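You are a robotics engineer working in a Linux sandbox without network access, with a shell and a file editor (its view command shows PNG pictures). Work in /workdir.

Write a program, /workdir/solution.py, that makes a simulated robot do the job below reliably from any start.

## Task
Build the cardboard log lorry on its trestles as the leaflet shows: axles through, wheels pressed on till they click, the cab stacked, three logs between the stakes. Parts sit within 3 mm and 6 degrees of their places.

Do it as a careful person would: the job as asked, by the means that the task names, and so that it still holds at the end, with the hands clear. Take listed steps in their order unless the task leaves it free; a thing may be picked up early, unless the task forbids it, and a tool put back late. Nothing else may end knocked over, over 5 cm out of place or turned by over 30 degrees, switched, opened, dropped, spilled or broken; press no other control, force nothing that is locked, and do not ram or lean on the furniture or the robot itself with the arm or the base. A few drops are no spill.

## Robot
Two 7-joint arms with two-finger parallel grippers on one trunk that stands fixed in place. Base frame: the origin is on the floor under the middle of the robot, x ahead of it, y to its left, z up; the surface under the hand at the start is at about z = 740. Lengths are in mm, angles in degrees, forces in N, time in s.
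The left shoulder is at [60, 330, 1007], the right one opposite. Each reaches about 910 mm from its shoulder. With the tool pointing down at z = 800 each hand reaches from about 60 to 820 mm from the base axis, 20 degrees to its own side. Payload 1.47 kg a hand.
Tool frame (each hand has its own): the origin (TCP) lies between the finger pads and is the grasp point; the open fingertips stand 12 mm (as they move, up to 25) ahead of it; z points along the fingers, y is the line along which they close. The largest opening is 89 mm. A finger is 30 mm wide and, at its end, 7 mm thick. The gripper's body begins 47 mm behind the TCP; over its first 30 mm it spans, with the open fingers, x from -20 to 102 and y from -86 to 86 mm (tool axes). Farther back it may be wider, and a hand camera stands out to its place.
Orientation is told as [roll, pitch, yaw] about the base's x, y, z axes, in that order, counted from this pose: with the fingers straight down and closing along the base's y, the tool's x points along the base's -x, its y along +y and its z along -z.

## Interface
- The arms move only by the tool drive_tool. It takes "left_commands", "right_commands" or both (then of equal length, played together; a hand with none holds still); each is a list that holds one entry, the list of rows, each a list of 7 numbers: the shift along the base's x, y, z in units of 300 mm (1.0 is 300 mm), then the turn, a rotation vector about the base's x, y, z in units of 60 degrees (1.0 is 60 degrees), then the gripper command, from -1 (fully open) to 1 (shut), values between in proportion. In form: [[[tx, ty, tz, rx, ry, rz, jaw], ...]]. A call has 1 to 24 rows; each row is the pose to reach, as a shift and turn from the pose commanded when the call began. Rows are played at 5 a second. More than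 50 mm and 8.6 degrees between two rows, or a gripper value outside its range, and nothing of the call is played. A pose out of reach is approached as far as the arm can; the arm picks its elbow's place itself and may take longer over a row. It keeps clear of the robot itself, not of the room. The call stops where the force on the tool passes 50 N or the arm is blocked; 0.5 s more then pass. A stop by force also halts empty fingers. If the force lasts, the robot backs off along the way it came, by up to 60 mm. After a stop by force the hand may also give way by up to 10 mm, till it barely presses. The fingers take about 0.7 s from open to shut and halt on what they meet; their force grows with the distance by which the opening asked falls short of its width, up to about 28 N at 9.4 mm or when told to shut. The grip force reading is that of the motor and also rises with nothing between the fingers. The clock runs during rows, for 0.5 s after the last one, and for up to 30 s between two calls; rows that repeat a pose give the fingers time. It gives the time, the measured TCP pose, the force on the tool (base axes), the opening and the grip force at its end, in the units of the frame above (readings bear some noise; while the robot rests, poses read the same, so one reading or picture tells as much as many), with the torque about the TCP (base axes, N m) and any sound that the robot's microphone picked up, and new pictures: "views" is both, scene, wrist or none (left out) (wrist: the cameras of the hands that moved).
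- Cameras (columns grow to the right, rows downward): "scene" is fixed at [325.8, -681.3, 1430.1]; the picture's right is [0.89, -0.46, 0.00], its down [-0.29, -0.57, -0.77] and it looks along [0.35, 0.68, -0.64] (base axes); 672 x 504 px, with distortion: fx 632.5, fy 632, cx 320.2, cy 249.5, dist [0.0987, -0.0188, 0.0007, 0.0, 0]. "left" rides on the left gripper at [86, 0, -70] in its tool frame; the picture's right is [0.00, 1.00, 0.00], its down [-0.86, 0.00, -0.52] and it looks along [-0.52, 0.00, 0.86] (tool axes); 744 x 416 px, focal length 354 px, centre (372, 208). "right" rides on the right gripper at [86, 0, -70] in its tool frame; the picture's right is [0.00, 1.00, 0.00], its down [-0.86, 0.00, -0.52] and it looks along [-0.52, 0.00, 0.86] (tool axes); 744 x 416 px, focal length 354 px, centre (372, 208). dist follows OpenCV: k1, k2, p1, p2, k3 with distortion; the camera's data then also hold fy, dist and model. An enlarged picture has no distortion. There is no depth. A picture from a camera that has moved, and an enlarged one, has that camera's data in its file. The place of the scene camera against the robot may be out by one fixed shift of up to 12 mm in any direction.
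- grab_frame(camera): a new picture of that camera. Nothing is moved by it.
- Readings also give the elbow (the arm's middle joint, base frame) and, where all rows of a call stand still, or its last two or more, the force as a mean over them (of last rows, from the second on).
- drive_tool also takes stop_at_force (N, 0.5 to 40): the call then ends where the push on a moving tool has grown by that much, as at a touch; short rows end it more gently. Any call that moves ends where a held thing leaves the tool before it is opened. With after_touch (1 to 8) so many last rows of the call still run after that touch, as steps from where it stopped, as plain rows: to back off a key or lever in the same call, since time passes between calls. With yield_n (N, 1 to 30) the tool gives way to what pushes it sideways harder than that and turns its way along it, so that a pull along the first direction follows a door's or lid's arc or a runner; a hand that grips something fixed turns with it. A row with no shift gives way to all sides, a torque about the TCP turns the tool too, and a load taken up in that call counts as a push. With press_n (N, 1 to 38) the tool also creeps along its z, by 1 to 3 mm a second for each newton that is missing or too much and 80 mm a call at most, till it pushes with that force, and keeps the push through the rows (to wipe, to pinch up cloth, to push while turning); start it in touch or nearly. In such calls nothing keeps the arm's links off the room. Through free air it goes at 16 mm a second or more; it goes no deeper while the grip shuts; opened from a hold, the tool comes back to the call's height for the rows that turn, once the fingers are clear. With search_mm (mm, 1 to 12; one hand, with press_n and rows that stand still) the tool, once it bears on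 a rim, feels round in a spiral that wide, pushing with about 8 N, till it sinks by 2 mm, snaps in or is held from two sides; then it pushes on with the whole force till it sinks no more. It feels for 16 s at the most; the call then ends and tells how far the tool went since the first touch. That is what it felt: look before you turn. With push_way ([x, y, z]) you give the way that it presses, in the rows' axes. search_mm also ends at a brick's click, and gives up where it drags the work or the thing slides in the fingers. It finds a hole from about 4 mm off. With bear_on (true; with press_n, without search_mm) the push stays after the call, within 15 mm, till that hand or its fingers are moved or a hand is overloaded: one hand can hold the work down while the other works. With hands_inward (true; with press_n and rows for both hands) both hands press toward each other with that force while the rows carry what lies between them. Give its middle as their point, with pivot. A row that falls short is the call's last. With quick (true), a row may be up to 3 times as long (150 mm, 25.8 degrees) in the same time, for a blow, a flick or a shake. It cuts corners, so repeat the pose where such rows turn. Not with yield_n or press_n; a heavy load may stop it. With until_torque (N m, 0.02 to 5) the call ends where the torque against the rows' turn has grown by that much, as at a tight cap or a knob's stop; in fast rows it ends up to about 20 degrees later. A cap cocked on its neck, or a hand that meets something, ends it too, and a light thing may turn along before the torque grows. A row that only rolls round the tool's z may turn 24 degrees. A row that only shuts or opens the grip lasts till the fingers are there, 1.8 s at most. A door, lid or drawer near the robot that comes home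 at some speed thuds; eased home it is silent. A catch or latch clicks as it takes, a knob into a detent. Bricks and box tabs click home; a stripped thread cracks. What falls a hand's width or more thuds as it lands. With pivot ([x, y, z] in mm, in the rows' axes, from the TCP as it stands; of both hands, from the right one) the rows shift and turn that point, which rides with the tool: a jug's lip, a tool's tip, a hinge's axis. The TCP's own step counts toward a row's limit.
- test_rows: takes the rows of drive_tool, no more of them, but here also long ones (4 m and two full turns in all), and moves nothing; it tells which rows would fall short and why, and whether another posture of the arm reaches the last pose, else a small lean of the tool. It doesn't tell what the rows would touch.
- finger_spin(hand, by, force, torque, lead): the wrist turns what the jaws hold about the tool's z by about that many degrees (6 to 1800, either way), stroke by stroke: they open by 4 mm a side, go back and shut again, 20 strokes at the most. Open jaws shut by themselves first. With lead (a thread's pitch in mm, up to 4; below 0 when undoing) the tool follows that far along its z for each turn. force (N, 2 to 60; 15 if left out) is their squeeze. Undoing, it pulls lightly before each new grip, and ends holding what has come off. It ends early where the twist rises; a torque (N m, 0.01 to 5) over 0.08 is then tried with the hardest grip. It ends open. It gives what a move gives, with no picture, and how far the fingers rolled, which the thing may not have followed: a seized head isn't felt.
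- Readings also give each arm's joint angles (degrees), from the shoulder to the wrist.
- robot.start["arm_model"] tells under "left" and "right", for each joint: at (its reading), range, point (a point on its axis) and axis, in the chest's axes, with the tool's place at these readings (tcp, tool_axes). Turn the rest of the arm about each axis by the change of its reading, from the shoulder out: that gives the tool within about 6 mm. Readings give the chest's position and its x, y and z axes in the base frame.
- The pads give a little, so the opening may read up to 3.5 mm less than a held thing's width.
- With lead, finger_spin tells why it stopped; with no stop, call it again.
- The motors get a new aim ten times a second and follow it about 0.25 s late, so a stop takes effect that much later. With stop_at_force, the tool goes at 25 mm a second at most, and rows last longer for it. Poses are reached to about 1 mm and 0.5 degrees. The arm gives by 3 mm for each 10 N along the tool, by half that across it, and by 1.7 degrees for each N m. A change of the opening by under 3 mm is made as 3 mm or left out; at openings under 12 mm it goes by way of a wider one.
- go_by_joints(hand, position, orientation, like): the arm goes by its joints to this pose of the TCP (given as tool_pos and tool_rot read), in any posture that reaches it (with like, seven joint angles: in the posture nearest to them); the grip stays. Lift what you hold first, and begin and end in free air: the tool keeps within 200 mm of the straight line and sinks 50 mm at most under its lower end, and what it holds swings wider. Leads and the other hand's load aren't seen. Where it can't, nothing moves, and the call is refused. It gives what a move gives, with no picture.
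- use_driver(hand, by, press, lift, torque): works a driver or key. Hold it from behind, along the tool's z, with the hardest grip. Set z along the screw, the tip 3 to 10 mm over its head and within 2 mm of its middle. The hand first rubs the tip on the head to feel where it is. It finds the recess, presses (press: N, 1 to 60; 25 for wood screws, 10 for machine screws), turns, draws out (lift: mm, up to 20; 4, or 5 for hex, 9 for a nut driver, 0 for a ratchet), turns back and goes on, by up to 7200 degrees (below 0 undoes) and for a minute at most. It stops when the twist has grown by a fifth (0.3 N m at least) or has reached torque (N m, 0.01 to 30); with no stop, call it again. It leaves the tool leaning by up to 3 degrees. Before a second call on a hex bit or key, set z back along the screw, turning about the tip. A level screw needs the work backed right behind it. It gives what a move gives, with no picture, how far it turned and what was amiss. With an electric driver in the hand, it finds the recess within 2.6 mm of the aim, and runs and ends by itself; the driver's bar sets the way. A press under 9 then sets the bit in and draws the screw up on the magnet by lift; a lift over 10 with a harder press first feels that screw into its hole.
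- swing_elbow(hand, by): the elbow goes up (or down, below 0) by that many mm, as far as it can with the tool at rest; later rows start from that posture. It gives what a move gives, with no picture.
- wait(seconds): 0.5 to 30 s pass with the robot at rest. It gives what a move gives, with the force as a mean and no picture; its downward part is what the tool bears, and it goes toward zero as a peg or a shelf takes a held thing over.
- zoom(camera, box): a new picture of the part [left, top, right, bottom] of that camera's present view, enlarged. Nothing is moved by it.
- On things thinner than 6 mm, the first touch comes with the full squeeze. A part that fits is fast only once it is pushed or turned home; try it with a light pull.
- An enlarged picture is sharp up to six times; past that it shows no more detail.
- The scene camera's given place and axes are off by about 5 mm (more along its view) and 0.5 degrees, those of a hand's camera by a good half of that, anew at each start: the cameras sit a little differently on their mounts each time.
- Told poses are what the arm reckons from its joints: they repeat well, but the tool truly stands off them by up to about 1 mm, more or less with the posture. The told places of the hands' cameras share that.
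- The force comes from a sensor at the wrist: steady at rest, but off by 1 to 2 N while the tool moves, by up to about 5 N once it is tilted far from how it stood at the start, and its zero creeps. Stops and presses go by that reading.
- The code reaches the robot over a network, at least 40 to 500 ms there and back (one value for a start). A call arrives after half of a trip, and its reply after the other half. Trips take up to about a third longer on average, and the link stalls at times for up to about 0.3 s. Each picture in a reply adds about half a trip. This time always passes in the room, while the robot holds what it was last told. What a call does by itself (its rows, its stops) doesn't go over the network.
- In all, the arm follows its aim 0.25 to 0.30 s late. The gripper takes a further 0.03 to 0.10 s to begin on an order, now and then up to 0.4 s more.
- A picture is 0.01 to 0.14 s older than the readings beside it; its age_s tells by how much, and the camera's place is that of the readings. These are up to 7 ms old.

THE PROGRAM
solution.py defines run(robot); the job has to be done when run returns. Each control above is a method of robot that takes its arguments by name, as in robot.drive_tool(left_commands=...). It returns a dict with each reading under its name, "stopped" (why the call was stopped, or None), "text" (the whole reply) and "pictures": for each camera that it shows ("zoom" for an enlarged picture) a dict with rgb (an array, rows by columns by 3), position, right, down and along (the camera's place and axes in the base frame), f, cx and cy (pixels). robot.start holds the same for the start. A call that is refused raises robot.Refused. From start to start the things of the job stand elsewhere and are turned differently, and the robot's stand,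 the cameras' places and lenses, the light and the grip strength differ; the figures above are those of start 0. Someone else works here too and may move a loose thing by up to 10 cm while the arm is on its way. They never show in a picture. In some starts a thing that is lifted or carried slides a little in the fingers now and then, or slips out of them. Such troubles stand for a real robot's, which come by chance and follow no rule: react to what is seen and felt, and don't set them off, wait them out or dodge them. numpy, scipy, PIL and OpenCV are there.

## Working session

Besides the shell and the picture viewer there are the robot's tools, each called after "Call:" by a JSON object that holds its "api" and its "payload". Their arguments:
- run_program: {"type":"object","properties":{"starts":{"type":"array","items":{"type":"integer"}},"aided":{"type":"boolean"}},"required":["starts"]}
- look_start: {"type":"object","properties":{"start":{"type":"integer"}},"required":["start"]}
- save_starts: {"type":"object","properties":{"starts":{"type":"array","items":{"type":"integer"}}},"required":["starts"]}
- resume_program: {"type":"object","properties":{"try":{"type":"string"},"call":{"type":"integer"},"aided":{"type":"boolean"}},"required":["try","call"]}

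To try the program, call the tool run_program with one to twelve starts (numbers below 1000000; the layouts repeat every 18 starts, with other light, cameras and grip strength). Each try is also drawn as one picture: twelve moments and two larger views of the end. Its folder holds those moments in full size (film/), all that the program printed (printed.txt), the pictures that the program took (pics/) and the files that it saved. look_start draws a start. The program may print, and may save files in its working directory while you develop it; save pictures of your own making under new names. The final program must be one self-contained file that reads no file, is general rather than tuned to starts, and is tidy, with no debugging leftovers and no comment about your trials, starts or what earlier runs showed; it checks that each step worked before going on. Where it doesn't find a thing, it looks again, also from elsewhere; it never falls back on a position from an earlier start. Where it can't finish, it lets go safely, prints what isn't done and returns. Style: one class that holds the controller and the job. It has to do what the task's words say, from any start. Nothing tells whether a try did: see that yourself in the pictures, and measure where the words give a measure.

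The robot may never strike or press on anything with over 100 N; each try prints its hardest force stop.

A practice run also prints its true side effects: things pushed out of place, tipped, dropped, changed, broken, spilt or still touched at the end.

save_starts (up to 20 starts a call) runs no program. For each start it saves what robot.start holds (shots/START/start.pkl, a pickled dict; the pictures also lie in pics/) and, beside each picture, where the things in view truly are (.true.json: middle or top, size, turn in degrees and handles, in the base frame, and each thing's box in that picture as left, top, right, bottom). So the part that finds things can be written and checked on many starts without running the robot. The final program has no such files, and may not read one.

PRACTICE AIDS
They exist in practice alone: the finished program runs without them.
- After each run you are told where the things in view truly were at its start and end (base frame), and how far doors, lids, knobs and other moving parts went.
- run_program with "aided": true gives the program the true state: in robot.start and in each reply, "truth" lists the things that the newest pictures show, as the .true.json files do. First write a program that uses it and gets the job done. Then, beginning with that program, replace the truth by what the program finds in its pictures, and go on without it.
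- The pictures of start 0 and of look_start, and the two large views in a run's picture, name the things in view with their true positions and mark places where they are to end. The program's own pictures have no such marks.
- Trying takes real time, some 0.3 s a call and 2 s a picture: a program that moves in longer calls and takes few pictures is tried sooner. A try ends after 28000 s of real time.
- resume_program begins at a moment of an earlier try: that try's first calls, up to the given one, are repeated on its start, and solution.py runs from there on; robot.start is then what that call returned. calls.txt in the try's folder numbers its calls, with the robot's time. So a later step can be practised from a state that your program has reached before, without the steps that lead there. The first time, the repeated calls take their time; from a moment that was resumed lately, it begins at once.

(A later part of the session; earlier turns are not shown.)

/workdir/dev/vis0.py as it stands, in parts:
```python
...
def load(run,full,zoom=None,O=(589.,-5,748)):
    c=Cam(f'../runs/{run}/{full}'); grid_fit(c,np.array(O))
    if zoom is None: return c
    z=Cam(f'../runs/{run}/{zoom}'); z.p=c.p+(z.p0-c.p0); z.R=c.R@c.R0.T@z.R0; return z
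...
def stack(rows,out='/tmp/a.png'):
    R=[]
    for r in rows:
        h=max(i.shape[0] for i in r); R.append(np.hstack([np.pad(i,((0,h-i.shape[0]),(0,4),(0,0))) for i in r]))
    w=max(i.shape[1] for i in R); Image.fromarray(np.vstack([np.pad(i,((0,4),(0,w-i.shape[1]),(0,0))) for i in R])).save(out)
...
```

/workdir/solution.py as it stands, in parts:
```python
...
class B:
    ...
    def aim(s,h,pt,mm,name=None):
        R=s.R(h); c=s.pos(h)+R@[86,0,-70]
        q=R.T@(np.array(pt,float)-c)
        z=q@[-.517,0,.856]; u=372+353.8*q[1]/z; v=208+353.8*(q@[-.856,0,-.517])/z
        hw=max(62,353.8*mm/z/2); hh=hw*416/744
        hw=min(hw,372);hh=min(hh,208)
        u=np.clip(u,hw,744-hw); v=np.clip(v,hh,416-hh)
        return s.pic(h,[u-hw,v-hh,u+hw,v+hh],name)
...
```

View /tmp/a.png

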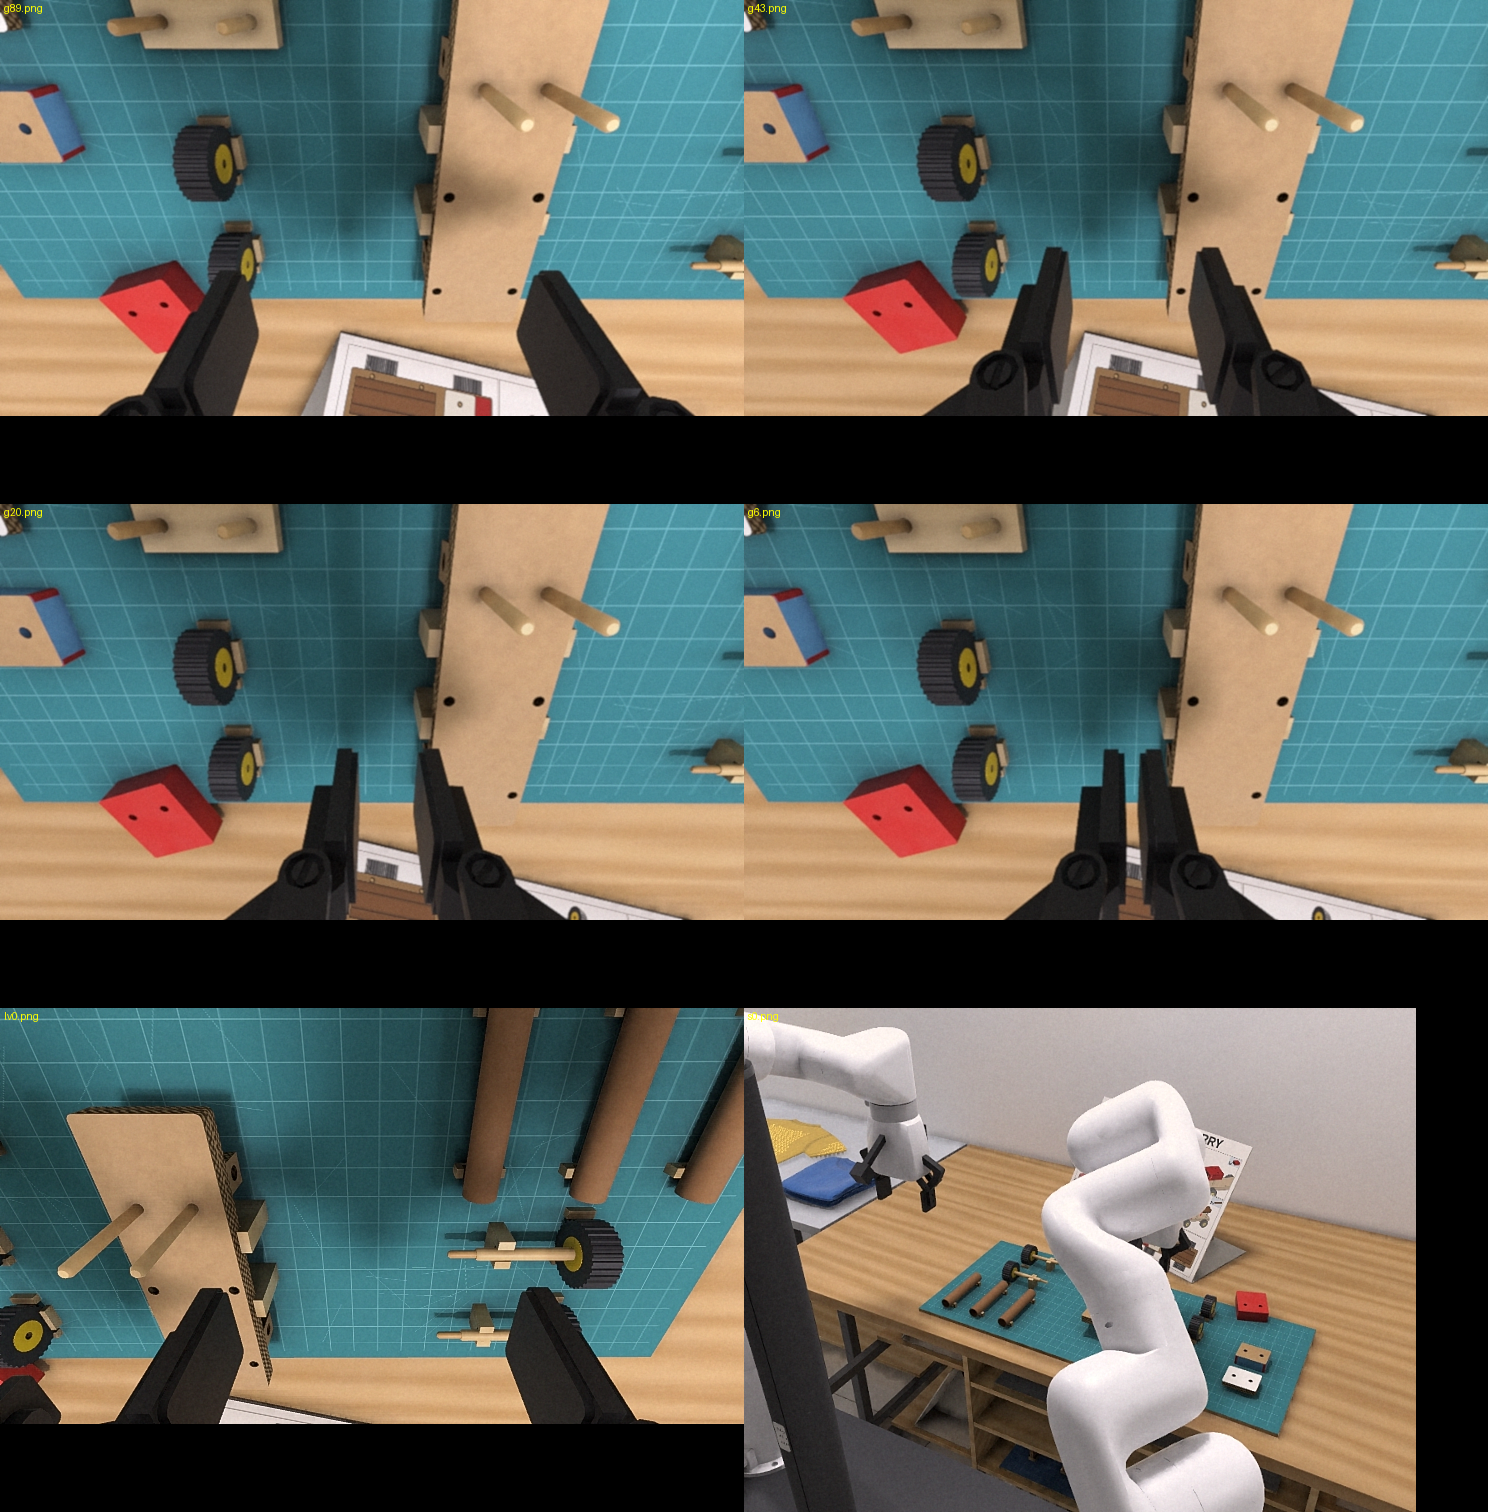

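```bash
cd /workdir/dev; df -h /workdir | tail -1; cat > a_geom.py <<'E'
"""Build the cardboard log lorry on its trestles.

All places are in the frame of the cutting mat: origin in the middle of its top, x along its short
side (away from the robot), z up. Every hand picture is located on the mat's printed grid, and parts
are located by fitting their outlines to the pictures. Poses are 4 x 4 matrices; mm, degrees, N.
"""
from types import SimpleNamespace

import cv2
import numpy as np
from scipy.ndimage import gaussian_filter1d
from scipy.optimize import least_squares
from scipy.spatial.transform import Rotation

X, Y, Z = np.eye(3)
DOWN = np.diag([-1.0, 1.0, -1.0, 1.0])
SIDE = {"left": 1, "right": -1}
OTHER = {"left": "right", "right": "left"}

TABLE_TOP, MAT_THICKNESS, MAT_HALF, GRID = 740.0, 8.0, np.array([150.0, 350.0]), 20.0

# The chassis' origin lies at mat level under its middle, with x toward the lorry's rear.
DECK_TOP, DECK_BOTTOM, DECK_HALF = 44.8, 32.2, (100.0, 30.0)
BORE_X, BORE_Z = (-62.0, 62.0), 23.2
DOWEL_X, DOWEL_Y, DOWEL_TOP = -52.0, 14.0, 95.8
SOCKETS = [(72.0, 23.8), (4.0, 23.8), (72.0, -23.8), (4.0, -23.8)]
# Wheels and axles have their origin in the wheel's middle; an axle's shaft points along -y.
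TYRE, WHEEL_HALF, HUB, WHEEL_Y = 21.5, 9.0, 11.0, 39.6
SHOULDER, AXLE_TIP = 70.2, 87.0
# Cab blocks have their origin on the underside between the holes: front, rear, half width, height.
BLOCKS = {"bonnet": (-46.0, 22.0, 28.0, 22.4), "window": (-20.0, 20.0, 26.0, 20.2), "roof": (-22.0, 22.0, 28.0, 9.0)}
# Stakes and logs have their origin in the middle and lie along z: radius, half length.
RODS = {"stake": (3.0, 25.0), "log": (10.0, 55.0)}
LOG_X = 38.0

# What an outline looks like: any change of colour, brighter inside, warmer inside, a thin light line.
ANY, BRIGHT, WARM, LINE = range(4)


# ---------------------------------------------------------------------------------------------- poses

def pose(place=(0, 0, 0), turn=(0, 0, 0)):
    """The pose with that origin and rotation vector."""
    out = np.eye(4)
    out[:3, :3] = Rotation.from_rotvec(np.array(turn, float), degrees=True).as_matrix()
    out[:3, 3] = place
    return out


def inv(frame):
    return np.linalg.inv(frame)


def apply(frame, points):
    return np.asarray(points, float) @ frame[:3, :3].T + frame[:3, 3]


def turn_of(frame):
    return Rotation.from_matrix(frame[:3, :3]).as_rotvec(degrees=True)


def heading(frame):
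    return np.degrees(np.arctan2(frame[1, 0], frame[0, 0]))


def norm(vectors):
    return np.linalg.norm(vectors, axis=-1)


def unit(vectors):
    return vectors / np.maximum(norm(vectors), 1e-9)[..., None]


def angle(a, b):
    return np.degrees(np.arccos(np.clip(unit(a) @ unit(b), -1, 1)))


def swing(a, b):
    """The shortest rotation vector that takes direction a to direction b."""
    return unit(np.cross(a, b)) * angle(a, b)


def moved(frame, shift=(0, 0, 0), turn=(0, 0, 0)):
    """The frame, shifted and turned about its own origin; both are given in the outer axes."""
    out = pose(turn=turn) @ frame
    out[:3, 3] = frame[:3, 3] + shift
    return out


def tool_at(place, yaw=0.0, lean=(0, 0, 0)):
    """The tool pointing down at that place, yawed and then leant by a rotation vector."""
    return pose(place, lean) @ pose(turn=yaw * Z) @ DOWN


def yaw_and_lean(tool):
    lean = swing(-Z, tool[:3, 2])
    return heading(pose(turn=-lean) @ tool @ DOWN), lean


def fingertip(opening):
    """How far the fingertips stand ahead of the TCP; the linkage carries them forward as they shut."""
    return np.sqrt(55.0 ** 2 - ((opening - 18.0) / 2) ** 2) - 29.8


# ---------------------------------------------------------------------------------------------- shapes
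# An outline is an array of rows: point (3), tangent (3), outward direction (3), look (1).
# A box is (pose, low corner, high corner).

def trace(points, tangents, outward, look):
    return np.column_stack([*np.broadcast_arrays(points, tangents, outward), np.full(len(points), look)])


def line(start, end, outward, look, count):
    start, end = np.array(start, float), np.array(end, float)
    return trace(np.linspace(start, end, count), unit(end - start), outward, look)


def ring(centre, axis, radius, look, count, hole=False):
    u = X if abs(axis[0]) < 0.7 else Y
    steps = np.linspace(0, 2 * np.pi, count, endpoint=False)[:, None]
    radial = np.cos(steps) * u + np.sin(steps) * np.cross(axis, u)
    return trace(centre + radius * radial, np.cross(axis, radial), -radial if hole else radial, look)


def flanks(start, end, radius, eye, look, count):
    """The two sides of a cylinder as the eye sees them."""
    start, end = np.array(start, float), np.array(end, float)
    axis = unit(end - start)
    to_eye = eye - start - axis * ((eye - start) @ axis)
    share = min(radius / norm(to_eye), 0.99)
    sides = [share * unit(to_eye) + s * np.sqrt(1 - share ** 2) * np.cross(axis, unit(to_eye)) for s in (-1, 1)]
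    return np.vstack([line(start + radius * side, end + radius * side, side, look, count) for side in sides])


def rod_end(centre, axis, radius, chamfer, eye, look):
    """The outer contour of a chamfered end."""
    rows = ring(centre, axis, radius - chamfer[0], look, 24)
    away = rows[:, 6:9] @ unit(eye - centre) * np.sign(axis @ (eye - centre))
    if abs(axis @ unit(eye - centre)) > chamfer[1] / np.hypot(*chamfer) and axis @ (eye - centre) < 0:
        rows = ring(centre - chamfer[1] * axis, axis, radius, look, 24)
    rows[:, 6:9] = axis
    return rows[away < -0.55]


def rectangle(x0, x1, half, z, look, spacing):
    nx, ny = int((x1 - x0) / spacing), int(2 * half / spacing)
    return np.vstack([line((x0 + 4, s * half, z), (x1 - 4, s * half, z), s * Y, look, nx) for s in (-1, 1)]
                     + [line((x, 4 - half, z), (x, half - 4, z), s * X, look, ny) for x, s in ((x0, -1), (x1, 1))])


def grid_outline():
    reach = MAT_HALF - 12
    rows = []
    for across, along in ((0, 1), (1, 0)):
        steps = np.arange(-MAT_HALF[along], MAT_HALF[along], 4.0) + 2
        for at in np.arange(GRID - MAT_HALF[across], reach[across], GRID):
            points = at * np.eye(3)[across] + steps[abs(steps) < reach[along], None] * np.eye(3)[along]
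            clear = abs(points[:, along] % GRID - GRID / 2) > 1
            rows.append(trace(points[clear], np.eye(3)[along], np.eye(3)[across], LINE))
    return np.vstack(rows)


GRID_OUTLINE = grid_outline()


def outline(kind, eye):
    """The edges of a part that an eye (given in the part's frame) can see."""
    if kind == "mat":
        return GRID_OUTLINE
    if kind == "chassis":
        rows = [rectangle(-DECK_HALF[0], DECK_HALF[0], DECK_HALF[1], DECK_TOP, ANY, 3.0)]
        rows += [ring(np.array([x, y, DECK_TOP]), Z, 3.1, BRIGHT, 16, hole=True) for x, y in SOCKETS]
        side = np.sign(eye[1])
        if side * eye[1] > DECK_HALF[1] + 0.3 * eye[2]:
            rows += [ring(np.array([x, side * DECK_HALF[1], BORE_Z]), Y, 4.2, BRIGHT, 16, hole=True) for x in BORE_X]
    elif kind in BLOCKS:
        front, rear, half, height = BLOCKS[kind]
        rows = [rectangle(front, rear, half, height, ANY, 2.0)]
        rows += [ring(np.array([0, s * DOWEL_Y, height]), Z, 3.3, BRIGHT, 24, hole=True) for s in (-1, 1)]
    elif kind in ("wheel", "axle"):
        face = np.sign(eye[1]) * WHEEL_HALF * Y
        rows = [ring(face, Y, HUB, WARM, 48)]
        if kind == "wheel":
            rows.append(ring(face, Y, 2.65, BRIGHT, 20, hole=True))
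        else:
            rows += [flanks(-(WHEEL_HALF + 8) * Y, (2 - SHOULDER) * Y, 4.0, eye, ANY, 24),
                     flanks(-(SHOULDER + 3) * Y, (2.5 - AXLE_TIP) * Y, 2.5, eye, ANY, 10),
                     rod_end(-AXLE_TIP * Y, -Y, 2.5, (1.1, 1.7), eye, ANY)]
    else:
        radius, half = RODS[kind]
        rows = [flanks((3 - half) * Z, (half - 3) * Z, radius, eye, ANY, 24)]
        chamfer = (1.1, 1.7) if kind == "stake" else (0.0, 1e-3)
        rows += [rod_end(s * half * Z, s * Z, radius, chamfer, eye, ANY) for s in (-1, 1)]
    return np.vstack(rows)


def box(frame, low, high):
    return frame, np.array(low, float), np.array(high, float)


def finger_boxes(tool, opening):
    tip, gap = fingertip(opening), opening / 2
    boxes = []
    for inner, outer, z0, z1, half in ((-0.3, 8, tip - 16, tip + 0.5, 16), (-0.3, 13, tip - 45, tip - 16, 16),
                                       (2, 30, tip - 70, tip - 36, 17)):
        boxes += [box(tool, (-half, gap + inner, z0), (half, gap + outer, z1)),
                  box(tool, (-half, -gap - outer, z0), (half, -gap - inner, z1))]
    return boxes


def hidden(points, eye, boxes):
    """Which points have one of the boxes between them and the eye."""
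    out = np.zeros(len(points), bool)
    for frame, low, high in boxes:
        back = inv(frame)
        start = apply(back, eye)
        way = apply(back, points) - start
        way[abs(way) < 1e-9] = 1e-9
        a, b = (low - start) / way, (high - start) / way
        enter, leave = np.minimum(a, b).max(axis=1), np.maximum(a, b).min(axis=1)
        out |= (enter < leave) & (leave > 0) & (enter < 0.995)
    return out


# ---------------------------------------------------------------------------------------------- pictures
# A view holds a picture (rgb), its camera's pose, focal length (f) and centre, and the boxes that block it.

def project(view, points):
    """Pixels and depths of points."""
    local = (np.asarray(points, float) - view.pose[:3, 3]) @ view.pose[:3, :3]
    return local[..., :2] / np.maximum(local[..., 2:], 1.0) * view.f + view.centre, local[..., 2]


def at_height(view, pixels, z):
    """Where the rays through these pixels reach that height."""
    flat = (np.asarray(pixels, float) - view.centre) / view.f
    rays = np.concatenate([flat, np.ones(flat.shape[:-1] + (1,))], axis=-1) @ view.pose[:3, :3].T
    return view.pose[:3, 3] + rays * (z - view.pose[2, 3]) / np.minimum(rays[..., 2:], -1e-3)


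def sample(image, pixels):
    pixels = pixels.astype(np.float32)
    return cv2.remap(image, pixels[..., 0], pixels[..., 1], cv2.INTER_LINEAR, borderMode=cv2.BORDER_REPLICATE)


def in_picture(view, points, margin=3):
    pixels, depth = project(view, points)
    size = np.array(view.rgb.shape[1::-1])
    return (depth > 20) & (pixels > margin).all(axis=-1) & (pixels < size - 1 - margin).all(axis=-1)


def is_mat(rgb):
    r, g, b = np.moveaxis(rgb, -1, 0)
    return (g > 1.2 * r) & (b > 1.2 * r) & (b < 1.3 * g) & (g > 35)


def visible_outline(view, kind, part):
    """The outline's points in sight: places, pixels, outward normals in the picture, depths, looks."""
    eye = view.pose[:3, 3]
    rows = outline(kind, apply(inv(part), eye))
    points = apply(part, rows[:, :3])
    keep = in_picture(view, points)
    keep[keep] = ~hidden(points[keep], eye, view.blockers)
    rows, points = rows[keep], points[keep]
    pixels, depth = project(view, points)
    tangents, outward = (project(view, points + 0.1 * rows[:, k:k + 3] @ part[:3, :3].T)[0] - pixels for k in (3, 6))
    normals = unit(tangents)[:, ::-1] * [1, -1]
    normals *= np.where((normals * outward).sum(axis=1) < 0, -1, 1)[:, None]
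    return points, pixels, normals, depth, rows[:, 9]


def edge_offsets(view, pixels, normals, reach, looks):
    """For each outline pixel, how far along its normal the matching edge lies (NaN without one)."""
    span = np.ceil(reach.max()) + 5
    steps = np.arange(-span, span + 0.1, 0.5)
    across = pixels[:, None] + normals[:, None] * steps[:, None]
    along = normals[:, None, ::-1] * [1, -1]
    profile = sum(sample(view.rgb, across + k * along) for k in (-1.5, 0, 1.5)) / 3
    if looks[0] == LINE:
        light = np.log(profile.sum(axis=2) + 10)
        strength = -gaussian_filter1d(light, 2.6, axis=1, order=2, mode="nearest", truncate=6) * 2500
        mat = is_mat(profile)
        fitting = np.roll(mat, 8, axis=1) & np.roll(mat, -8, axis=1)
    else:
        slope = -2 * gaussian_filter1d(profile, 2, axis=1, order=1, mode="nearest")
        strength = norm(slope)
        fitting = np.select([looks[:, None] == BRIGHT, looks[:, None] == WARM],
                            [slope.sum(axis=2), slope[..., 0] - slope[..., 2]], strength) > 0.3 * strength
    peak = (strength >= np.roll(strength, 1, axis=1)) & (strength > np.roll(strength, -1, axis=1))
    peak &= fitting & (strength > 3) & (abs(steps) <= reach[:, None])
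    best = np.clip((peak * np.sqrt(abs(strength)) * np.exp(-(steps / reach[:, None]) ** 2)).argmax(axis=1), 1, len(steps) - 2)
    index = np.arange(len(best))
    a, b, c = (strength[index, best + k] for k in (-1, 0, 1))
    return np.where(peak[index, best], steps[best] + 0.25 * (a - c) / np.minimum(a - 2 * b + c, -1e-6), np.nan)


def fit(views, kind, guess, spread, axes=np.eye(4), reaches=(2.5, 1.5, 0.8, 0.5, 0.5)):
    """Fit a part's outline to the views.

    The pose may leave the guess by about `spread` (three shifts, three turns, along `axes`).
    Returns the pose, the share of the outline in sight that lies on edges, and the number of such points.
    """
    both = np.kron(np.eye(2), axes[:3, :3])
    stiffness = both @ np.diag(1 / np.square(np.array(spread, float))) @ both.T
    change, part, matched, total = np.zeros(6), guess, 0, 1
    for reach in reaches:
        slopes, gaps, blurs = [], [], []
        total = 0
        for view in views:
            points, pixels, normals, depth, looks = visible_outline(view, kind, part)
            if len(points) == 0:
                continue
            total += len(points)
            scale = view.f / depth
            offsets = edge_offsets(view, pixels, normals, np.maximum(reach * scale, 1.8), looks)
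            lever = (normals * (pixels - view.centre)).sum(axis=1) / view.f
            pull = np.column_stack([normals, -lever]) @ view.pose[:3, :3].T
            found = np.isfinite(offsets)
            slopes.append(np.hstack([pull, np.radians(np.cross(points - part[:3, 3], pull))])[found])
            gaps.append((offsets / scale)[found])
            blurs.append(np.hypot(0.2 * reach, 0.35 / scale)[found])
        if total == 0:
            return guess, 0.0, 0
        slopes, gaps, blurs = np.vstack(slopes), np.concatenate(gaps), np.concatenate(blurs)
        step = np.zeros(6)
        for _ in range(6):
            misses = (gaps - slopes @ step) / blurs
            weights = 0.25 / blurs ** 2 / (1 + misses ** 2) ** 1.5
            step = np.linalg.solve((slopes.T * weights) @ slopes + stiffness,
                                   slopes.T @ (weights * gaps) - stiffness @ change)
        change += step
        part = moved(part, step[:3], step[3:])
        matched = int((abs(misses) < 2).sum())
    return part, matched / total, matched


def plan_view(view, image, half, z=0.0, cell=1.0):
    """An image laid onto the plane at that height (rows along x), with the cells in sight."""
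    xs, ys = (np.arange(-h, h + cell / 2, cell) for h in half)
    points = np.stack(np.broadcast_arrays(xs[:, None], ys, z), axis=-1)
    return sample(image, project(view, points)[0]), in_picture(view, points)


def grid_shift(view):
    """By how much (less than half a square) the grid seems shifted from where the view expects it."""
    light = np.log(view.rgb.sum(axis=2) + 10)
    mat = cv2.erode(is_mat(view.rgb).astype(np.uint8), np.ones((7, 7), np.uint8))
    ridges, seen = plan_view(view, (light - cv2.GaussianBlur(light, (0, 0), 2)) * mat, MAT_HALF, cell=0.5)
    period = int(GRID / 0.5)
    shift = np.zeros(3)
    for axis in (0, 1):
        folded = (ridges * seen).sum(axis=1 - axis)[:-1].reshape(-1, period).sum(axis=0)
        shift[axis] = (gaussian_filter1d(folded, 2.5, mode="wrap").argmax() * 0.5 + GRID / 2) % GRID - GRID / 2
    return shift


def mat_place(views, reach, yaws):
    """The mat's pose within that reach of the origin, from where the views show its colour and where not."""
    cell = 2.0
    evidence = 0
    for view in views:
        mat, seen = plan_view(view, is_mat(view.rgb).astype(np.float32), MAT_HALF + reach + 30, cell=cell)
        bright = plan_view(view, view.rgb[..., 0], MAT_HALF + reach + 30, cell=cell)[0] > 70
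        evidence = evidence + seen * np.where(mat > 0.5, 1.0, -0.6 * bright)
    middle = (np.array(evidence.shape) - 1) / 2
    size = tuple(int(v) + 1 for v in 2 * MAT_HALF[::-1] / cell)
    best = (-np.inf, np.eye(4))
    for yaw in yaws:
        turned = cv2.warpAffine(evidence, cv2.getRotationMatrix2D(tuple(middle[::-1]), -yaw, 1), evidence.shape[::-1])
        score = cv2.boxFilter(turned, -1, size, normalize=False, borderType=cv2.BORDER_CONSTANT)
        place = (np.array(np.unravel_index(score.argmax(), score.shape)) - middle) * cell
        if score.max() > best[0]:
            best = (score.max(), pose(turn=yaw * Z) @ pose((*place, 0)))
    return best[1], best[0] * cell ** 2 / (4 * MAT_HALF.prod())
E
cat > t_grid.py <<'E'
import pickle,time,json
exec(open('a_geom.py').read())
np.set_printoptions(precision=2,suppress=True,linewidth=160)
def mk(p,world):
    T=np.eye(4); T[:3,:3]=Rotation.from_matrix(np.array([p['right'],p['down'],p['along']]).T).as_matrix(); T[:3,3]=p['position']
    return SimpleNamespace(rgb=p['rgb'].astype(np.float32),pose=inv(world)@T,f=p['f'],centre=np.array([p['cx'],p['cy']]),blockers=[])
for s in range(18):
    d=pickle.load(open(f'../shots/{s}/start.pkl','rb'))
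    ch=[t for c in('scene','left','right') for t in json.load(open(f'../shots/{s}/pics/000_{c}.true.json'))['things'] if t['name']=='lorry chassis'][0]['centre']
    W=pose((560,0,748)); t=time.time()
    m,sc=mat_place([mk(d['pictures'][c],W) for c in('left','right','scene')],220,np.arange(-30,31,1.5))
    W=W@m; out=''
    for h in('left','right'):
        v=mk(d['pictures'][h],W); m2,_=mat_place([v],20,[0]); v.pose=inv(m2)@v.pose
        sh=grid_shift(v); v.pose=pose(-sh)@v.pose
        o=at_height(v,v.centre,0)
        T,q,n=fit([v],'mat',np.eye(4),[10,10,5,1,1,1],reaches=(4,2.5,1.2,.6,.6)); v.pose=inv(T)@v.pose
        c,q2,n2=fit([v],'chassis',pose((25,0,0)),[3,3,.1,.1,.1,2])
        out+=f' | {h} {m2[:2,3]} {sh[:2]} q{q:.2f} {n} ch {c[:2,3]} {q2:.2f}'
    print(s,(W[:2,3]-ch[:2]+[25,0]),'%.1f %.2f'%(heading(W),sc),out,'%.1fs'%(time.time()-t))
E
python3 t_grid.py
```

```text
/dev/vda        252G  1.6G   80G   2% /
0 [ 3. -1.] 0.0 1.59  | left [-4.  0.] [0.5 0. ] q0.59 2766 ch [24.58 -0.05] 0.94 | right [0. 4.] [ 2.5 -3. ] q0.60 2589 ch [24.55 -0.13] 0.78 0.8s
1 [-3. -7.] 0.0 1.45  | left [-4.  0.] [3.5 4. ] q0.63 2122 ch [24.73  0.1 ] 0.85 | right [ 2. 10.] [ 1.5 -3. ] q0.63 2793 ch [24.61  0.13] 0.67 0.6s
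2 [-1.  3.] 0.0 1.58  | left [-6. -4.] [4.5 5. ] q0.62 2529 ch [24.71 -0.06] 0.84 | right [-4.  0.] [-2.5 -3. ] q0.58 2746 ch [24.58  0.08] 0.89 0.6s
3 [-5.  1.] 0.0 1.39  | left [ 4. -2.] [3.5 5. ] q0.63 2452 ch [24.81 -0.14] 0.81 | right [2. 2.] [ 2.5 -3. ] q0.64 2625 ch [24.71 -0.11] 0.87 0.7s
4 [-5.  9.] 0.0 1.54  | left [  6. -10.] [2.  0.5] q0.63 2741 ch [24.67  0.06] 0.78 | right [0. 0.] [ 2. -5.] q0.59 2534 ch [24.57 -0.38] 0.70 0.7s
5 [1. 1.] 0.0 1.62  | left [-2.  0.] [0. 3.] q0.59 2654 ch [24.98  0.12] 0.66 | right [-4.  0.] [ 1.  -2.5] q0.56 2552 ch [24.94 -0.17] 0.68 0.6s
6 [ 1. -1.] 0.0 1.78  | left [2. 0.] [-1.5  3.5] q0.66 3116 ch [24.74 -0.02] 0.94 | right [-2.  4.] [ 1.5 -1. ] q0.62 2902 ch [24.64  0.21] 0.91 0.7s
7 [-3. -5.] 0.0 1.61  | left [0. 0.] [6.5 5.5] q0.58 2608 ch [24.57 -0.36] 0.81 | right [2. 4.] [ 1.  -1.5] q0.60 2772 ch [24.67  0.1 ] 0.87 0.7s
8 [-3.  9.] 0.0 1.58  | left [ -2. -12.] [0. 9.] q0.62 2933 ch [24.54 -0.28] 0.92 | right [  4. -10.] [ 1.5 -1. ] q0.65 2526 ch [24.6  -0.13] 0.74 0.7s
9 [ 3. -3.] 0.0 1.59  | left [-6.  0.] [0.  2.5] q0.60 2562 ch [24.61  0.08] 0.74 | right [0. 2.] [-0.5  2.5] q0.56 2621 ch [24.7  -0.03] 0.96 0.7s
10 [-1. -1.] 0.0 1.55  | left [-4.  0.] [0.  3.5] q0.60 2784 ch [24.83 -0.14] 0.94 | right [-4.  4.] [ 2.5 -1.5] q0.57 2420 ch [24.34 -0.27] 0.65 0.6s
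11 [-3. -3.] 0.0 1.57  | left [-6. -4.] [ 3.5 -9.5] q0.58 2655 ch [24.71  0.01] 0.45 | right [0. 0.] [-1. -2.] q0.54 2490 ch [24.62 -0.39] 0.69 0.7s
12 [-1.  5.] 0.0 1.56  | left [-2. -8.] [0.  0.5] q0.52 2355 ch [24.86  0.26] 0.63 | right [-2.  0.] [ 1.5 -1.5] q0.56 2370 ch [24.31 -0.47] 0.57 0.7s
13 [-3.  1.] 0.0 1.73  | left [4. 0.] [ 1.  -0.5] q0.60 2815 ch [24.85  0.03] 0.96 | right [2. 0.] [ 1.5 -3. ] q0.62 2771 ch [24.74 -0.18] 0.77 0.6s
14 [-3.  3.] 0.0 1.68  | left [ 4. -6.] [0.5 2. ] q0.60 2657 ch [24.57  0.34] 0.59 | right [ 2. -2.] [0.5 0.5] q0.60 2461 ch [24.31  0.31] 0.43 0.6s
15 [-1. -5.] 0.0 1.31  | left [-4. -2.] [-0.5  5. ] q0.54 2476 ch [24.73  0.16] 0.74 | right [-6.  2.] [ 4. -1.] q0.53 1023 ch [25.  0.] 0.00 0.6s
16 [-3.98 -8.39] -1.5 1.63  | left [4. 6.] [ 2. -2.] q0.66 2509 ch [24.68  0.07] 0.80 | right [2. 2.] [-3.   2.5] q0.60 2848 ch [24.8   0.17] 0.94 0.8s
17 [-1.  9.] 0.0 1.68  | left [  6. -10.] [ 3.  -1.5] q0.57 2696 ch [24.51 -0.5 ] 0.75 | right [-4.  0.] [ 3.5 -3. ] q0.58 2612 ch [24.55 -0.24] 0.81 0.7s
```

```bash
cd /workdir/dev; cat > b_ctrl.py <<'E'


class LorryBuilder:
    """The controller of both arms, and the job."""

    def __init__(self, robot):
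        self.robot = robot
        self.reply = robot.start
        self.aim = {hand: self.told(hand) for hand in SIDE}          # commanded tool poses, base frame
        self.jaw = dict.fromkeys(SIDE, -1.0)
        self.mount = {hand: inv(self.told(hand)) @ self.told_camera(robot.start["pictures"][hand]) for hand in SIDE}
        self.world = dict.fromkeys(SIDE, pose((560, 0, TABLE_TOP + MAT_THICKNESS)))   # the mat as each arm reckons it
        self.chassis = None

    # ------------------------------------------------------------------------------------------ readings

    def told(self, hand):
        """The tool's pose in the base frame, as the arm tells it."""
        frame = pose(self.reply[hand + "_tool_pos"])
        frame[:3, :3] = Rotation.from_euler("xyz", self.reply[hand + "_tool_rot"], degrees=True).as_matrix()
        return frame @ DOWN

    @staticmethod
    def told_camera(picture):
        frame = pose(picture["position"])
        frame[:3, :3] = Rotation.from_matrix(np.array([picture[k] for k in ("right", "down", "along")]).T).as_matrix()
        return frame

    def tool(self, hand):
        return inv(self.world[hand]) @ self.told(hand)

    def opening(self, hand):
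        return self.reply[hand + "_grip_width"]

    def force(self, hand):
        return np.array(self.reply[hand + "_contact_force"]) @ self.world[hand][:3, :3]

    # ------------------------------------------------------------------------------------------ moving

    def drive(self, paths, **options):
        """Play paths of base-frame poses, one for each hand named. Tells whether the call ran to its end."""
        commands = {}
        for hand, path in paths.items():
            start = self.aim[hand]
            commands[hand + "_commands"] = [[[*map(float, (row[:3, 3] - start[:3, 3]) / 300),
                                              *map(float, turn_of(row @ inv(start)) / 60), self.jaw[hand]]
                                             for row in path]]
        self.reply = self.robot.drive_tool(**commands, **options)
        for hand, path in paths.items():
            told = self.told(hand)
            self.aim[hand] = told if self.reply["stopped"] else path[-1]
        return not self.reply["stopped"]

    def path_to(self, hand, goal, pace):
        """Rows from the commanded pose to the goal; the wrist turns the way that its joint allows."""
        start, end = self.aim[hand], self.world[hand] @ goal
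        (yaw0, lean0), (yaw1, lean1) = yaw_and_lean(start), yaw_and_lean(end)
        yaw0, yaw1 = (SIDE[hand] * ((SIDE[hand] * yaw + 25) % 360 - 25) for yaw in (yaw0, yaw1))
        way = end[:3, 3] - start[:3, 3]
        count = int(np.ceil(max(norm(way) / pace, np.hypot(yaw1 - yaw0, norm(lean1 - lean0)) / 7.5, 1)))
        return [tool_at(start[:3, 3] + way * k, yaw0 + (yaw1 - yaw0) * k, lean0 + (lean1 - lean0) * k)
                for k in np.arange(1, count + 1) / count]

    def move(self, hand, goal, pace=35.0, **options):
        path = self.path_to(hand, goal, pace)
        return all(self.drive({hand: path[k:k + 22]}, **options) for k in range(0, len(path), 22))

    def shift(self, hand, by, pace=35.0, **options):
        return self.move(hand, moved(inv(self.world[hand]) @ self.aim[hand], by), pace, **options)

    def grip(self, hand, opening):
        self.jaw[hand] = float(np.clip(1 - opening / 44.5, -1, 1))
        self.drive({hand: [self.aim[hand]]})

    # ------------------------------------------------------------------------------------------ looking

    def view_of(self, picture, camera, blockers=()):
        return SimpleNamespace(rgb=picture["rgb"].astype(np.float32), pose=camera, f=picture["f"],
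                               centre=np.array([picture["cx"], picture["cy"]]), blockers=list(blockers))

    def look(self, hand, doubt=1.0):
        """A picture from the hand, located on the grid; this also corrects where the arm reckons the mat."""
        picture = self.robot.grab_frame(camera=hand)["pictures"][hand]
        view = self.view_of(picture, self.tool(hand) @ self.mount[hand], finger_boxes(self.tool(hand), self.opening(hand)))
        if doubt > 6:
            view.pose = inv(mat_place([view], 20, [0])[0]) @ view.pose
        if doubt > 2:
            view.pose = pose(-grid_shift(view)) @ view.pose
        spread = np.array([1.5, 1.5, 1.0, 0.2, 0.2, 0.2]) * doubt
        under = pose(view.pose[:3, 3] * [1, 1, 0])
        found, share, count = fit([view], "mat", np.eye(4), spread, reaches=(4, 2.5, 1.2, 0.6, 0.6))
        if count > 150:
            view.pose = inv(found) @ view.pose
            self.world[hand] = self.told(hand) @ self.mount[hand] @ inv(view.pose)
        view.blockers = finger_boxes(self.tool(hand), self.opening(hand))
        view.hand, view.located = hand, count > 150
        return view

    def zoom(self, view, points, margin=8.0):
        """An enlarged picture of the surroundings of these points, from where the view was taken."""
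        pixels, depth = project(view, np.atleast_2d(points))
        size = np.array(view.rgb.shape[1::-1], float)
        low, high = pixels.min(axis=0), pixels.max(axis=0)
        half = size / 2 * np.clip(((high - low + 2 * margin * view.f / depth.mean()) / size).max(), 1 / 6, 1)
        middle = np.clip((low + high) / 2, half, size - half)
        reply = self.robot.zoom(camera=view.hand, box=[float(v) for v in (*(middle - half), *(middle + half))])
        return self.view_of(reply["pictures"]["zoom"], view.pose, view.blockers)

    def find_mat(self):
        start = self.robot.start["pictures"]
        guess = self.world["left"]
        views = [self.view_of(start[name], inv(guess) @ self.told_camera(start[name])) for name in start]
        place, score = mat_place(views, 240, np.arange(-45, 45.1, 1.5))
        self.world = dict.fromkeys(SIDE, guess @ place)

    def calibrate(self, hand):
        """Find how the camera truly sits on the hand, by turning the hand over the grid."""
        told_mount, samples, views = self.mount[hand], [], []
        for yaw, doubt in ((0, 8), (45, 4), (130, 3), (215, 3)):
            self.move(hand, tool_at((-40, SIDE[hand] * 200, 185), SIDE[hand] * yaw))
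            views.append(self.look(hand, doubt))
            samples.append((self.told(hand), views[-1].pose))
            world = self.world[hand]

            def misfit(x):
                mat, mount = moved(world, x[:3], x[3:6]), moved(told_mount, x[6:9], x[9:])
                gaps = [inv(tool) @ mat @ camera @ inv(mount) for tool, camera in samples]
                return np.concatenate([np.r_[gap[:3, 3] / 0.4, turn_of(gap) / 0.08] for gap in gaps]
                                      + [x[6:9] / 4, x[9:] / 0.4, [(mat[2, 3] - TABLE_TOP - MAT_THICKNESS) / 0.8]])

            x = least_squares(misfit, np.zeros(12)).x
            self.mount[hand] = moved(told_mount, x[6:9], x[9:])
            self.world[hand] = self.told(hand) @ self.mount[hand] @ inv(views[-1].pose)
        print(hand, 'mount', x[6:], 'rms', np.sqrt(np.mean(misfit(x) ** 2)), self.world[hand][:3, 3])
        return views
E
cat > dbg.py <<'E'

# ---- development hooks
import time as _time, pickle as _pickle
np.set_printoptions(precision=2, suppress=True, linewidth=200)
_N = [0]
_fit = fit
def _draw(views, kind, part, guess, name):
    ims = []
    for v in views:
        im = v.rgb.astype(np.uint8).copy()
        for T, col in ((guess, (255, 0, 255)), (part, (0, 255, 0))):
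            for u in visible_outline(v, kind, T)[1]:
                cv2.circle(im, (int(round(u[0])), int(round(u[1]))), 1 if col[0] == 0 and kind != 'mat' else 0, col, -1)
        ims.append(cv2.resize(im, (744, 416)))
    cv2.imwrite(name, np.hstack(ims)[..., ::-1], [cv2.IMWRITE_JPEG_QUALITY, 85])
def fit(views, kind, guess, spread, axes=np.eye(4), **k):
    out = _fit(views, kind, guess, spread, axes, **k)
    if _QUIET[0]: return out
    _N[0] += 1
    d = axes[:3, :3].T
    if kind != 'mat' or out[2] < 400 or norm(out[0][:3,3]) > 3:
        print(f'   fit#{_N[0]} {kind} at', out[0][:3, 3], 'd', d @ (out[0] - guess)[:3, 3], 'r', d @ turn_of(out[0] @ inv(guess)), 'q %.2f n %d' % out[1:])
        _draw(views, kind, out[0], guess, f'f{_N[0]:03d}_{kind}.jpg')
    return out
_QUIET = [0]
_drive = LorryBuilder.drive
def _dr(self, paths, **o):
    ok = _drive(self, paths, **o)
    r = self.reply
    extra = [l for l in r['text'].split('\n') if not l.startswith(('t:', 'left', 'right', 'chest', 'truth'))]
    for h, p in paths.items():
        err = (self.told(h) - p[-1])[:3, 3]
        if _VERB[0] or not ok or extra or norm(err) > 2 or norm(self.force(h)) > 4:
            print(f'   t{r["t"]:.0f} {h}', self.tool(h)[:3, 3], 'err', err, 'F', self.force(h), 'T', r[h + '_ft_torque'], 'w', self.opening(h), r[h + '_grasp_force'], np.round(r[h + '_joint angles']).astype(int), o or '', r['stopped'] or '', extra or '')
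    return ok
_VERB = [0]
LorryBuilder.drive = _dr
def snap(b, name, pt=None, mm=300):
    p = b.robot.start['pictures']['scene']
    v = b.view_of(p, inv(b.world['left']) @ b.told_camera(p))
    u, z = project(v, np.array([25, 0, 50.]) if pt is None else np.array(pt, float)); h = np.array([1, .75]) * max(56, mm / 2 * v.f / z)
    u = np.clip(u, h, [672, 504] - h)
    r = b.robot.zoom(camera='scene', box=[float(a) for a in (*(u - h), *(u + h))])
    cv2.imwrite(name + '.jpg', r['pictures']['zoom']['rgb'][..., ::-1])
E
cat > e4.py <<'E'
def run(robot):
    t0=_time.time()
    b=LorryBuilder(robot); b.find_mat()
    vl=b.calibrate('left'); vr=b.calibrate('right')
    b.move('right',tool_at((-40,-250,185),-90))
    ch,_,_=fit([vl[0],vr[0],vl[3],vr[3]],'chassis',pose((25,0,0)),[2,2,.3,.1,.1,1])
    _VERB[0]=1
    L='left'
    for ax,bx in((20,-62),(95,62)):
        axle=pose((ax,241,21.7))
        G=tool_at((0,0,0),90,(-30,0,0)); G=G@pose((0,0,-15)); G=moved(G,(0,9,0))
        b.grip(L,53)
        b.move(L,moved(axle@G,(0,0,100)))
        b.move(L,moved(axle@G,(0,0,35)))
        v=b.look(L); z=b.zoom(v,apply(axle,[[0,0,0],[0,-87,0]]),12)
        axle,_,_=fit([z],'axle',axle,[2,2,.2,.2,.001,1])
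        b.move(L,axle@G,pace=5,stop_at_force=6)
        b.grip(L,0)
        held=inv(b.tool(L))@axle
        b.shift(L,(0,0,35),pace=10)
        v=b.look(L); a=b.tool(L)@held; z=b.zoom(v,apply(a,[[0,0,0],[0,-87,0]]),12)
        a,_,_=fit([z],'axle',a,[2,2,2,2,.001,1]); held=inv(b.tool(L))@a
        goal=ch@pose((bx,WHEEL_Y,BORE_Z))
        b.move(L,goal@pose((0,85,35))@inv(held))
        b.move(L,goal@pose((0,85,0))@inv(held))
        v=b.look(L); a=b.tool(L)@held; z=b.zoom(v,apply(a,[[0,0,0],[0,-87,0]]),12)
        a,_,_=fit([z],'axle',a,[2,2,2,2,.001,1]); held=inv(b.tool(L))@a
        ch,_,_=fit([v],'chassis',ch,[1,1,.1,.1,.1,.5])
        goal=ch@pose((bx,WHEEL_Y,BORE_Z))
        b.move(L,goal@pose((0,80,0))@inv(held))
        for d in (70,60,50,35,20,8,-2):
            if not b.move(L,goal@pose((0,d,0))@inv(held),pace=5,stop_at_force=6): break
        b.shift(L,(0,0,0))
        v=b.look(L); fit([v],'chassis',ch,[1,1,1,1,1,1]); snap(b,f'ax{ax}')
        b.grip(L,50); b.shift(L,(0,25,25),pace=10); b.shift(L,(0,20,80))
    print(_time.time()-t0)
E
cat a_geom.py b_ctrl.py dbg.py e4.py > ../solution.py
```

```text
(no output)
```

Call:
{"api": "run_program", "payload": {"starts": [5]}}

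```text
start 5: the program ran to its end; ended at 73 s after 63 calls; force stops 0; side effects: none; picture: runs/006_start5/film.png
truly, at the start (base frame, mm): wheel axle middle [659.0, 197.0, 770.0], turned -92.0 degrees; wheel axle middle [734.0, 197.0, 770.0], turned -92.0 degrees; bonnet middle [757.0, -247.0, 759.0], turned -132.0 degrees; window block middle [500.0, -246.0, 758.0], turned 41.0 degrees; cab roof middle [569.0, -275.0, 760.0], turned -90.0 degrees; stake middle [587.0, -130.0, 773.0], turned -90.0 degrees; stake middle [587.0, -174.0, 773.0], turned -90.0 degrees; stake middle [543.0, -130.0, 773.0], turned -90.0 degrees; stake middle [543.0, -174.0, 773.0], turned -90.0 degrees; log middle [567.0, 295.0, 761.0], turned -90.0 degrees; log middle [567.0, 230.0, 761.0], turned -90.0 degrees; log middle [567.0, 165.0, 761.0], turned -90.0 degrees; wheel middle [659.0, -164.0, 770.0], turned 105.0 degrees; wheel middle [734.0, -164.0, 770.0], turned 105.0 degrees; lorry chassis middle [664.0, -5.0, 803.0], turned -90.0 degrees; lorry board middle [639.0, -5.0, 763.0], turned -90.0 degrees
truly, at the end (base frame, mm): wheel axle middle [603.0, 57.0, 770.0], turned 91.0 degrees; wheel axle middle [726.0, 72.0, 770.0], turned 89.0 degrees; bonnet middle [757.0, -247.0, 759.0], turned -132.0 degrees; window block middle [500.0, -246.0, 758.0], turned 41.0 degrees; cab roof middle [569.0, -275.0, 760.0], turned -90.0 degrees; stake middle [587.0, -174.0, 773.0], turned -90.0 degrees; stake middle [543.0, -174.0, 773.0], turned -90.0 degrees; log middle [567.0, 295.0, 761.0], turned -90.0 degrees; log middle [567.0, 230.0, 761.0], turned -90.0 degrees; log middle [567.0, 165.0, 761.0], turned -90.0 degrees; wheel middle [659.0, -164.0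, 770.0], turned 0.0 degrees; wheel middle [734.0, -164.0, 770.0], turned 0.0 degrees; lorry chassis middle [664.0, -5.0, 803.0], turned -91.0 degrees; lorry board middle [639.0, -5.0, 763.0], turned -90.0 degrees; leaflet middle [931.0, -43.0, 873.0], turned -91.0 degrees
#20 axle at [ 94.82 241.49  21.75] d [-0.18  0.49  0.05] r [-0.13  0.   -0.01] q 0.87 n 107
   t58 left [ 94.79 257.46  34.41] err [-0.04 -0.55 -0.3 ] F [ 1.2 -1.4  0.2] T [0.19, 0.16, -0.07] w 53.0 0.1 [   7   57  -16   66   47   68 -114] {'stop_at_force': 6}  
   t60 left [ 94.89 257.56  34.91] err [ 0.06 -0.45  0.2 ] F [ 1.3 -1.5  0.2] T [0.2, 0.18, -0.08] w 38.8 24.3 [   7   57  -16   66   47   68 -114]   
   t62 left [ 94.79 257.62  69.21] err [-0.04 -0.4  -0.5 ] F [ 1.3 -1.3 -0.2] T [0.18, 0.18, -0.1] w 38.8 24.2 [   8   54  -18   65   48   72 -113]   
   fit#22 axle at [ 94.61 241.33  52.8 ] d [ 0.26 -0.25 -3.09] r [ 0.23 -0.   -0.05] q 0.63 n 78
   t63 left [ 86.89 142.06  74.33] err [ 0.09  1.12 -0.13] F [ 1.1 -1.   0. ] T [0.15, 0.15, -0.08] w 38.8 24.1 [  17   52  -15   68   47   65 -104]   
   t65 left [ 87.66 140.98  40.33] err [0.85 0.02 0.87] F [ 1.1 -1.4 -0.1] T [0.18, 0.15, -0.07] w 38.8 23.9 [  18   56  -16   68   49   63 -107]   
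   fit#24 axle at [ 87.52 125.04  21.05] d [-0.4   0.33 -2.84] r [-0.27  0.    0.32] q 0.68 n 84
   fit#25 chassis at [24.98  0.04 -0.02] d [0. 0. 0.] r [-0. -0. -0.] q 0.00 n 0
   t67 left [ 87.61 135.81  41.78] err [ 0.32  0.27 -0.59] F [ 1.1 -1.3  0.1] T [0.18, 0.16, -0.07] w 38.8 24.4 [  18   56  -16   67   48   63 -106]   
   t68 left [ 87.62 132.71  42.09] err [ 0.35  7.17 -0.25] F [0.7 0.5 0.4] T [0.19, 0.17, -0.14] w 39.1 24.4 [  18   56  -16   66   48   63 -105] {'stop_at_force': 6} stopped in row 3 (left hand): the force on the tool changed by as much as was asked; the commanded pose now lies on the row's line, as far along as the tool got ["stopped in row 3 (left hand): the force on the tool changed by as much as was asked; the commanded pose now lies on the row's line, as far along as the tool got"]
   t69 left [ 87.12 132.71  42.09] err [-0.5 -0.   0. ] F [ 1.1  0.8 -0. ] T [0.23, 0.2, -0.14] w 38.8 23.6 [  18   56  -16   67   48   63 -106]   
   fit#27 chassis at [25.32 -0.03  0.02] d [ 0.34 -0.07  0.04] r [ 0.1  -0.39 -0.84] q 0.68 n 15
   t70 left [ 87.25 132.35  41.81] err [-0.5 -0.6 -0.3] F [ 1.3 -1.5  0.4] T [0.23, 0.17, -0.09] w 50.0 0.1 [  18   56  -16   67   48   63 -106]   
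   t72 left [ 86.64 157.3   66.76] err [-1.12 -0.65 -0.35] F [ 1.2 -1.5  0. ] T [0.18, 0.17, -0.09] w 50.0 0.0 [  16   53  -16   68   47   65 -106]   
   t73 left [ 87.7  177.47 147.52] err [-0.05 -0.48  0.4 ] F [ 1.2 -1.3  0.1] T [0.17, 0.17, -0.09] w 50.0 0.0 [  14   47  -17   65   44   73 -103]   
112.13042402267456
```

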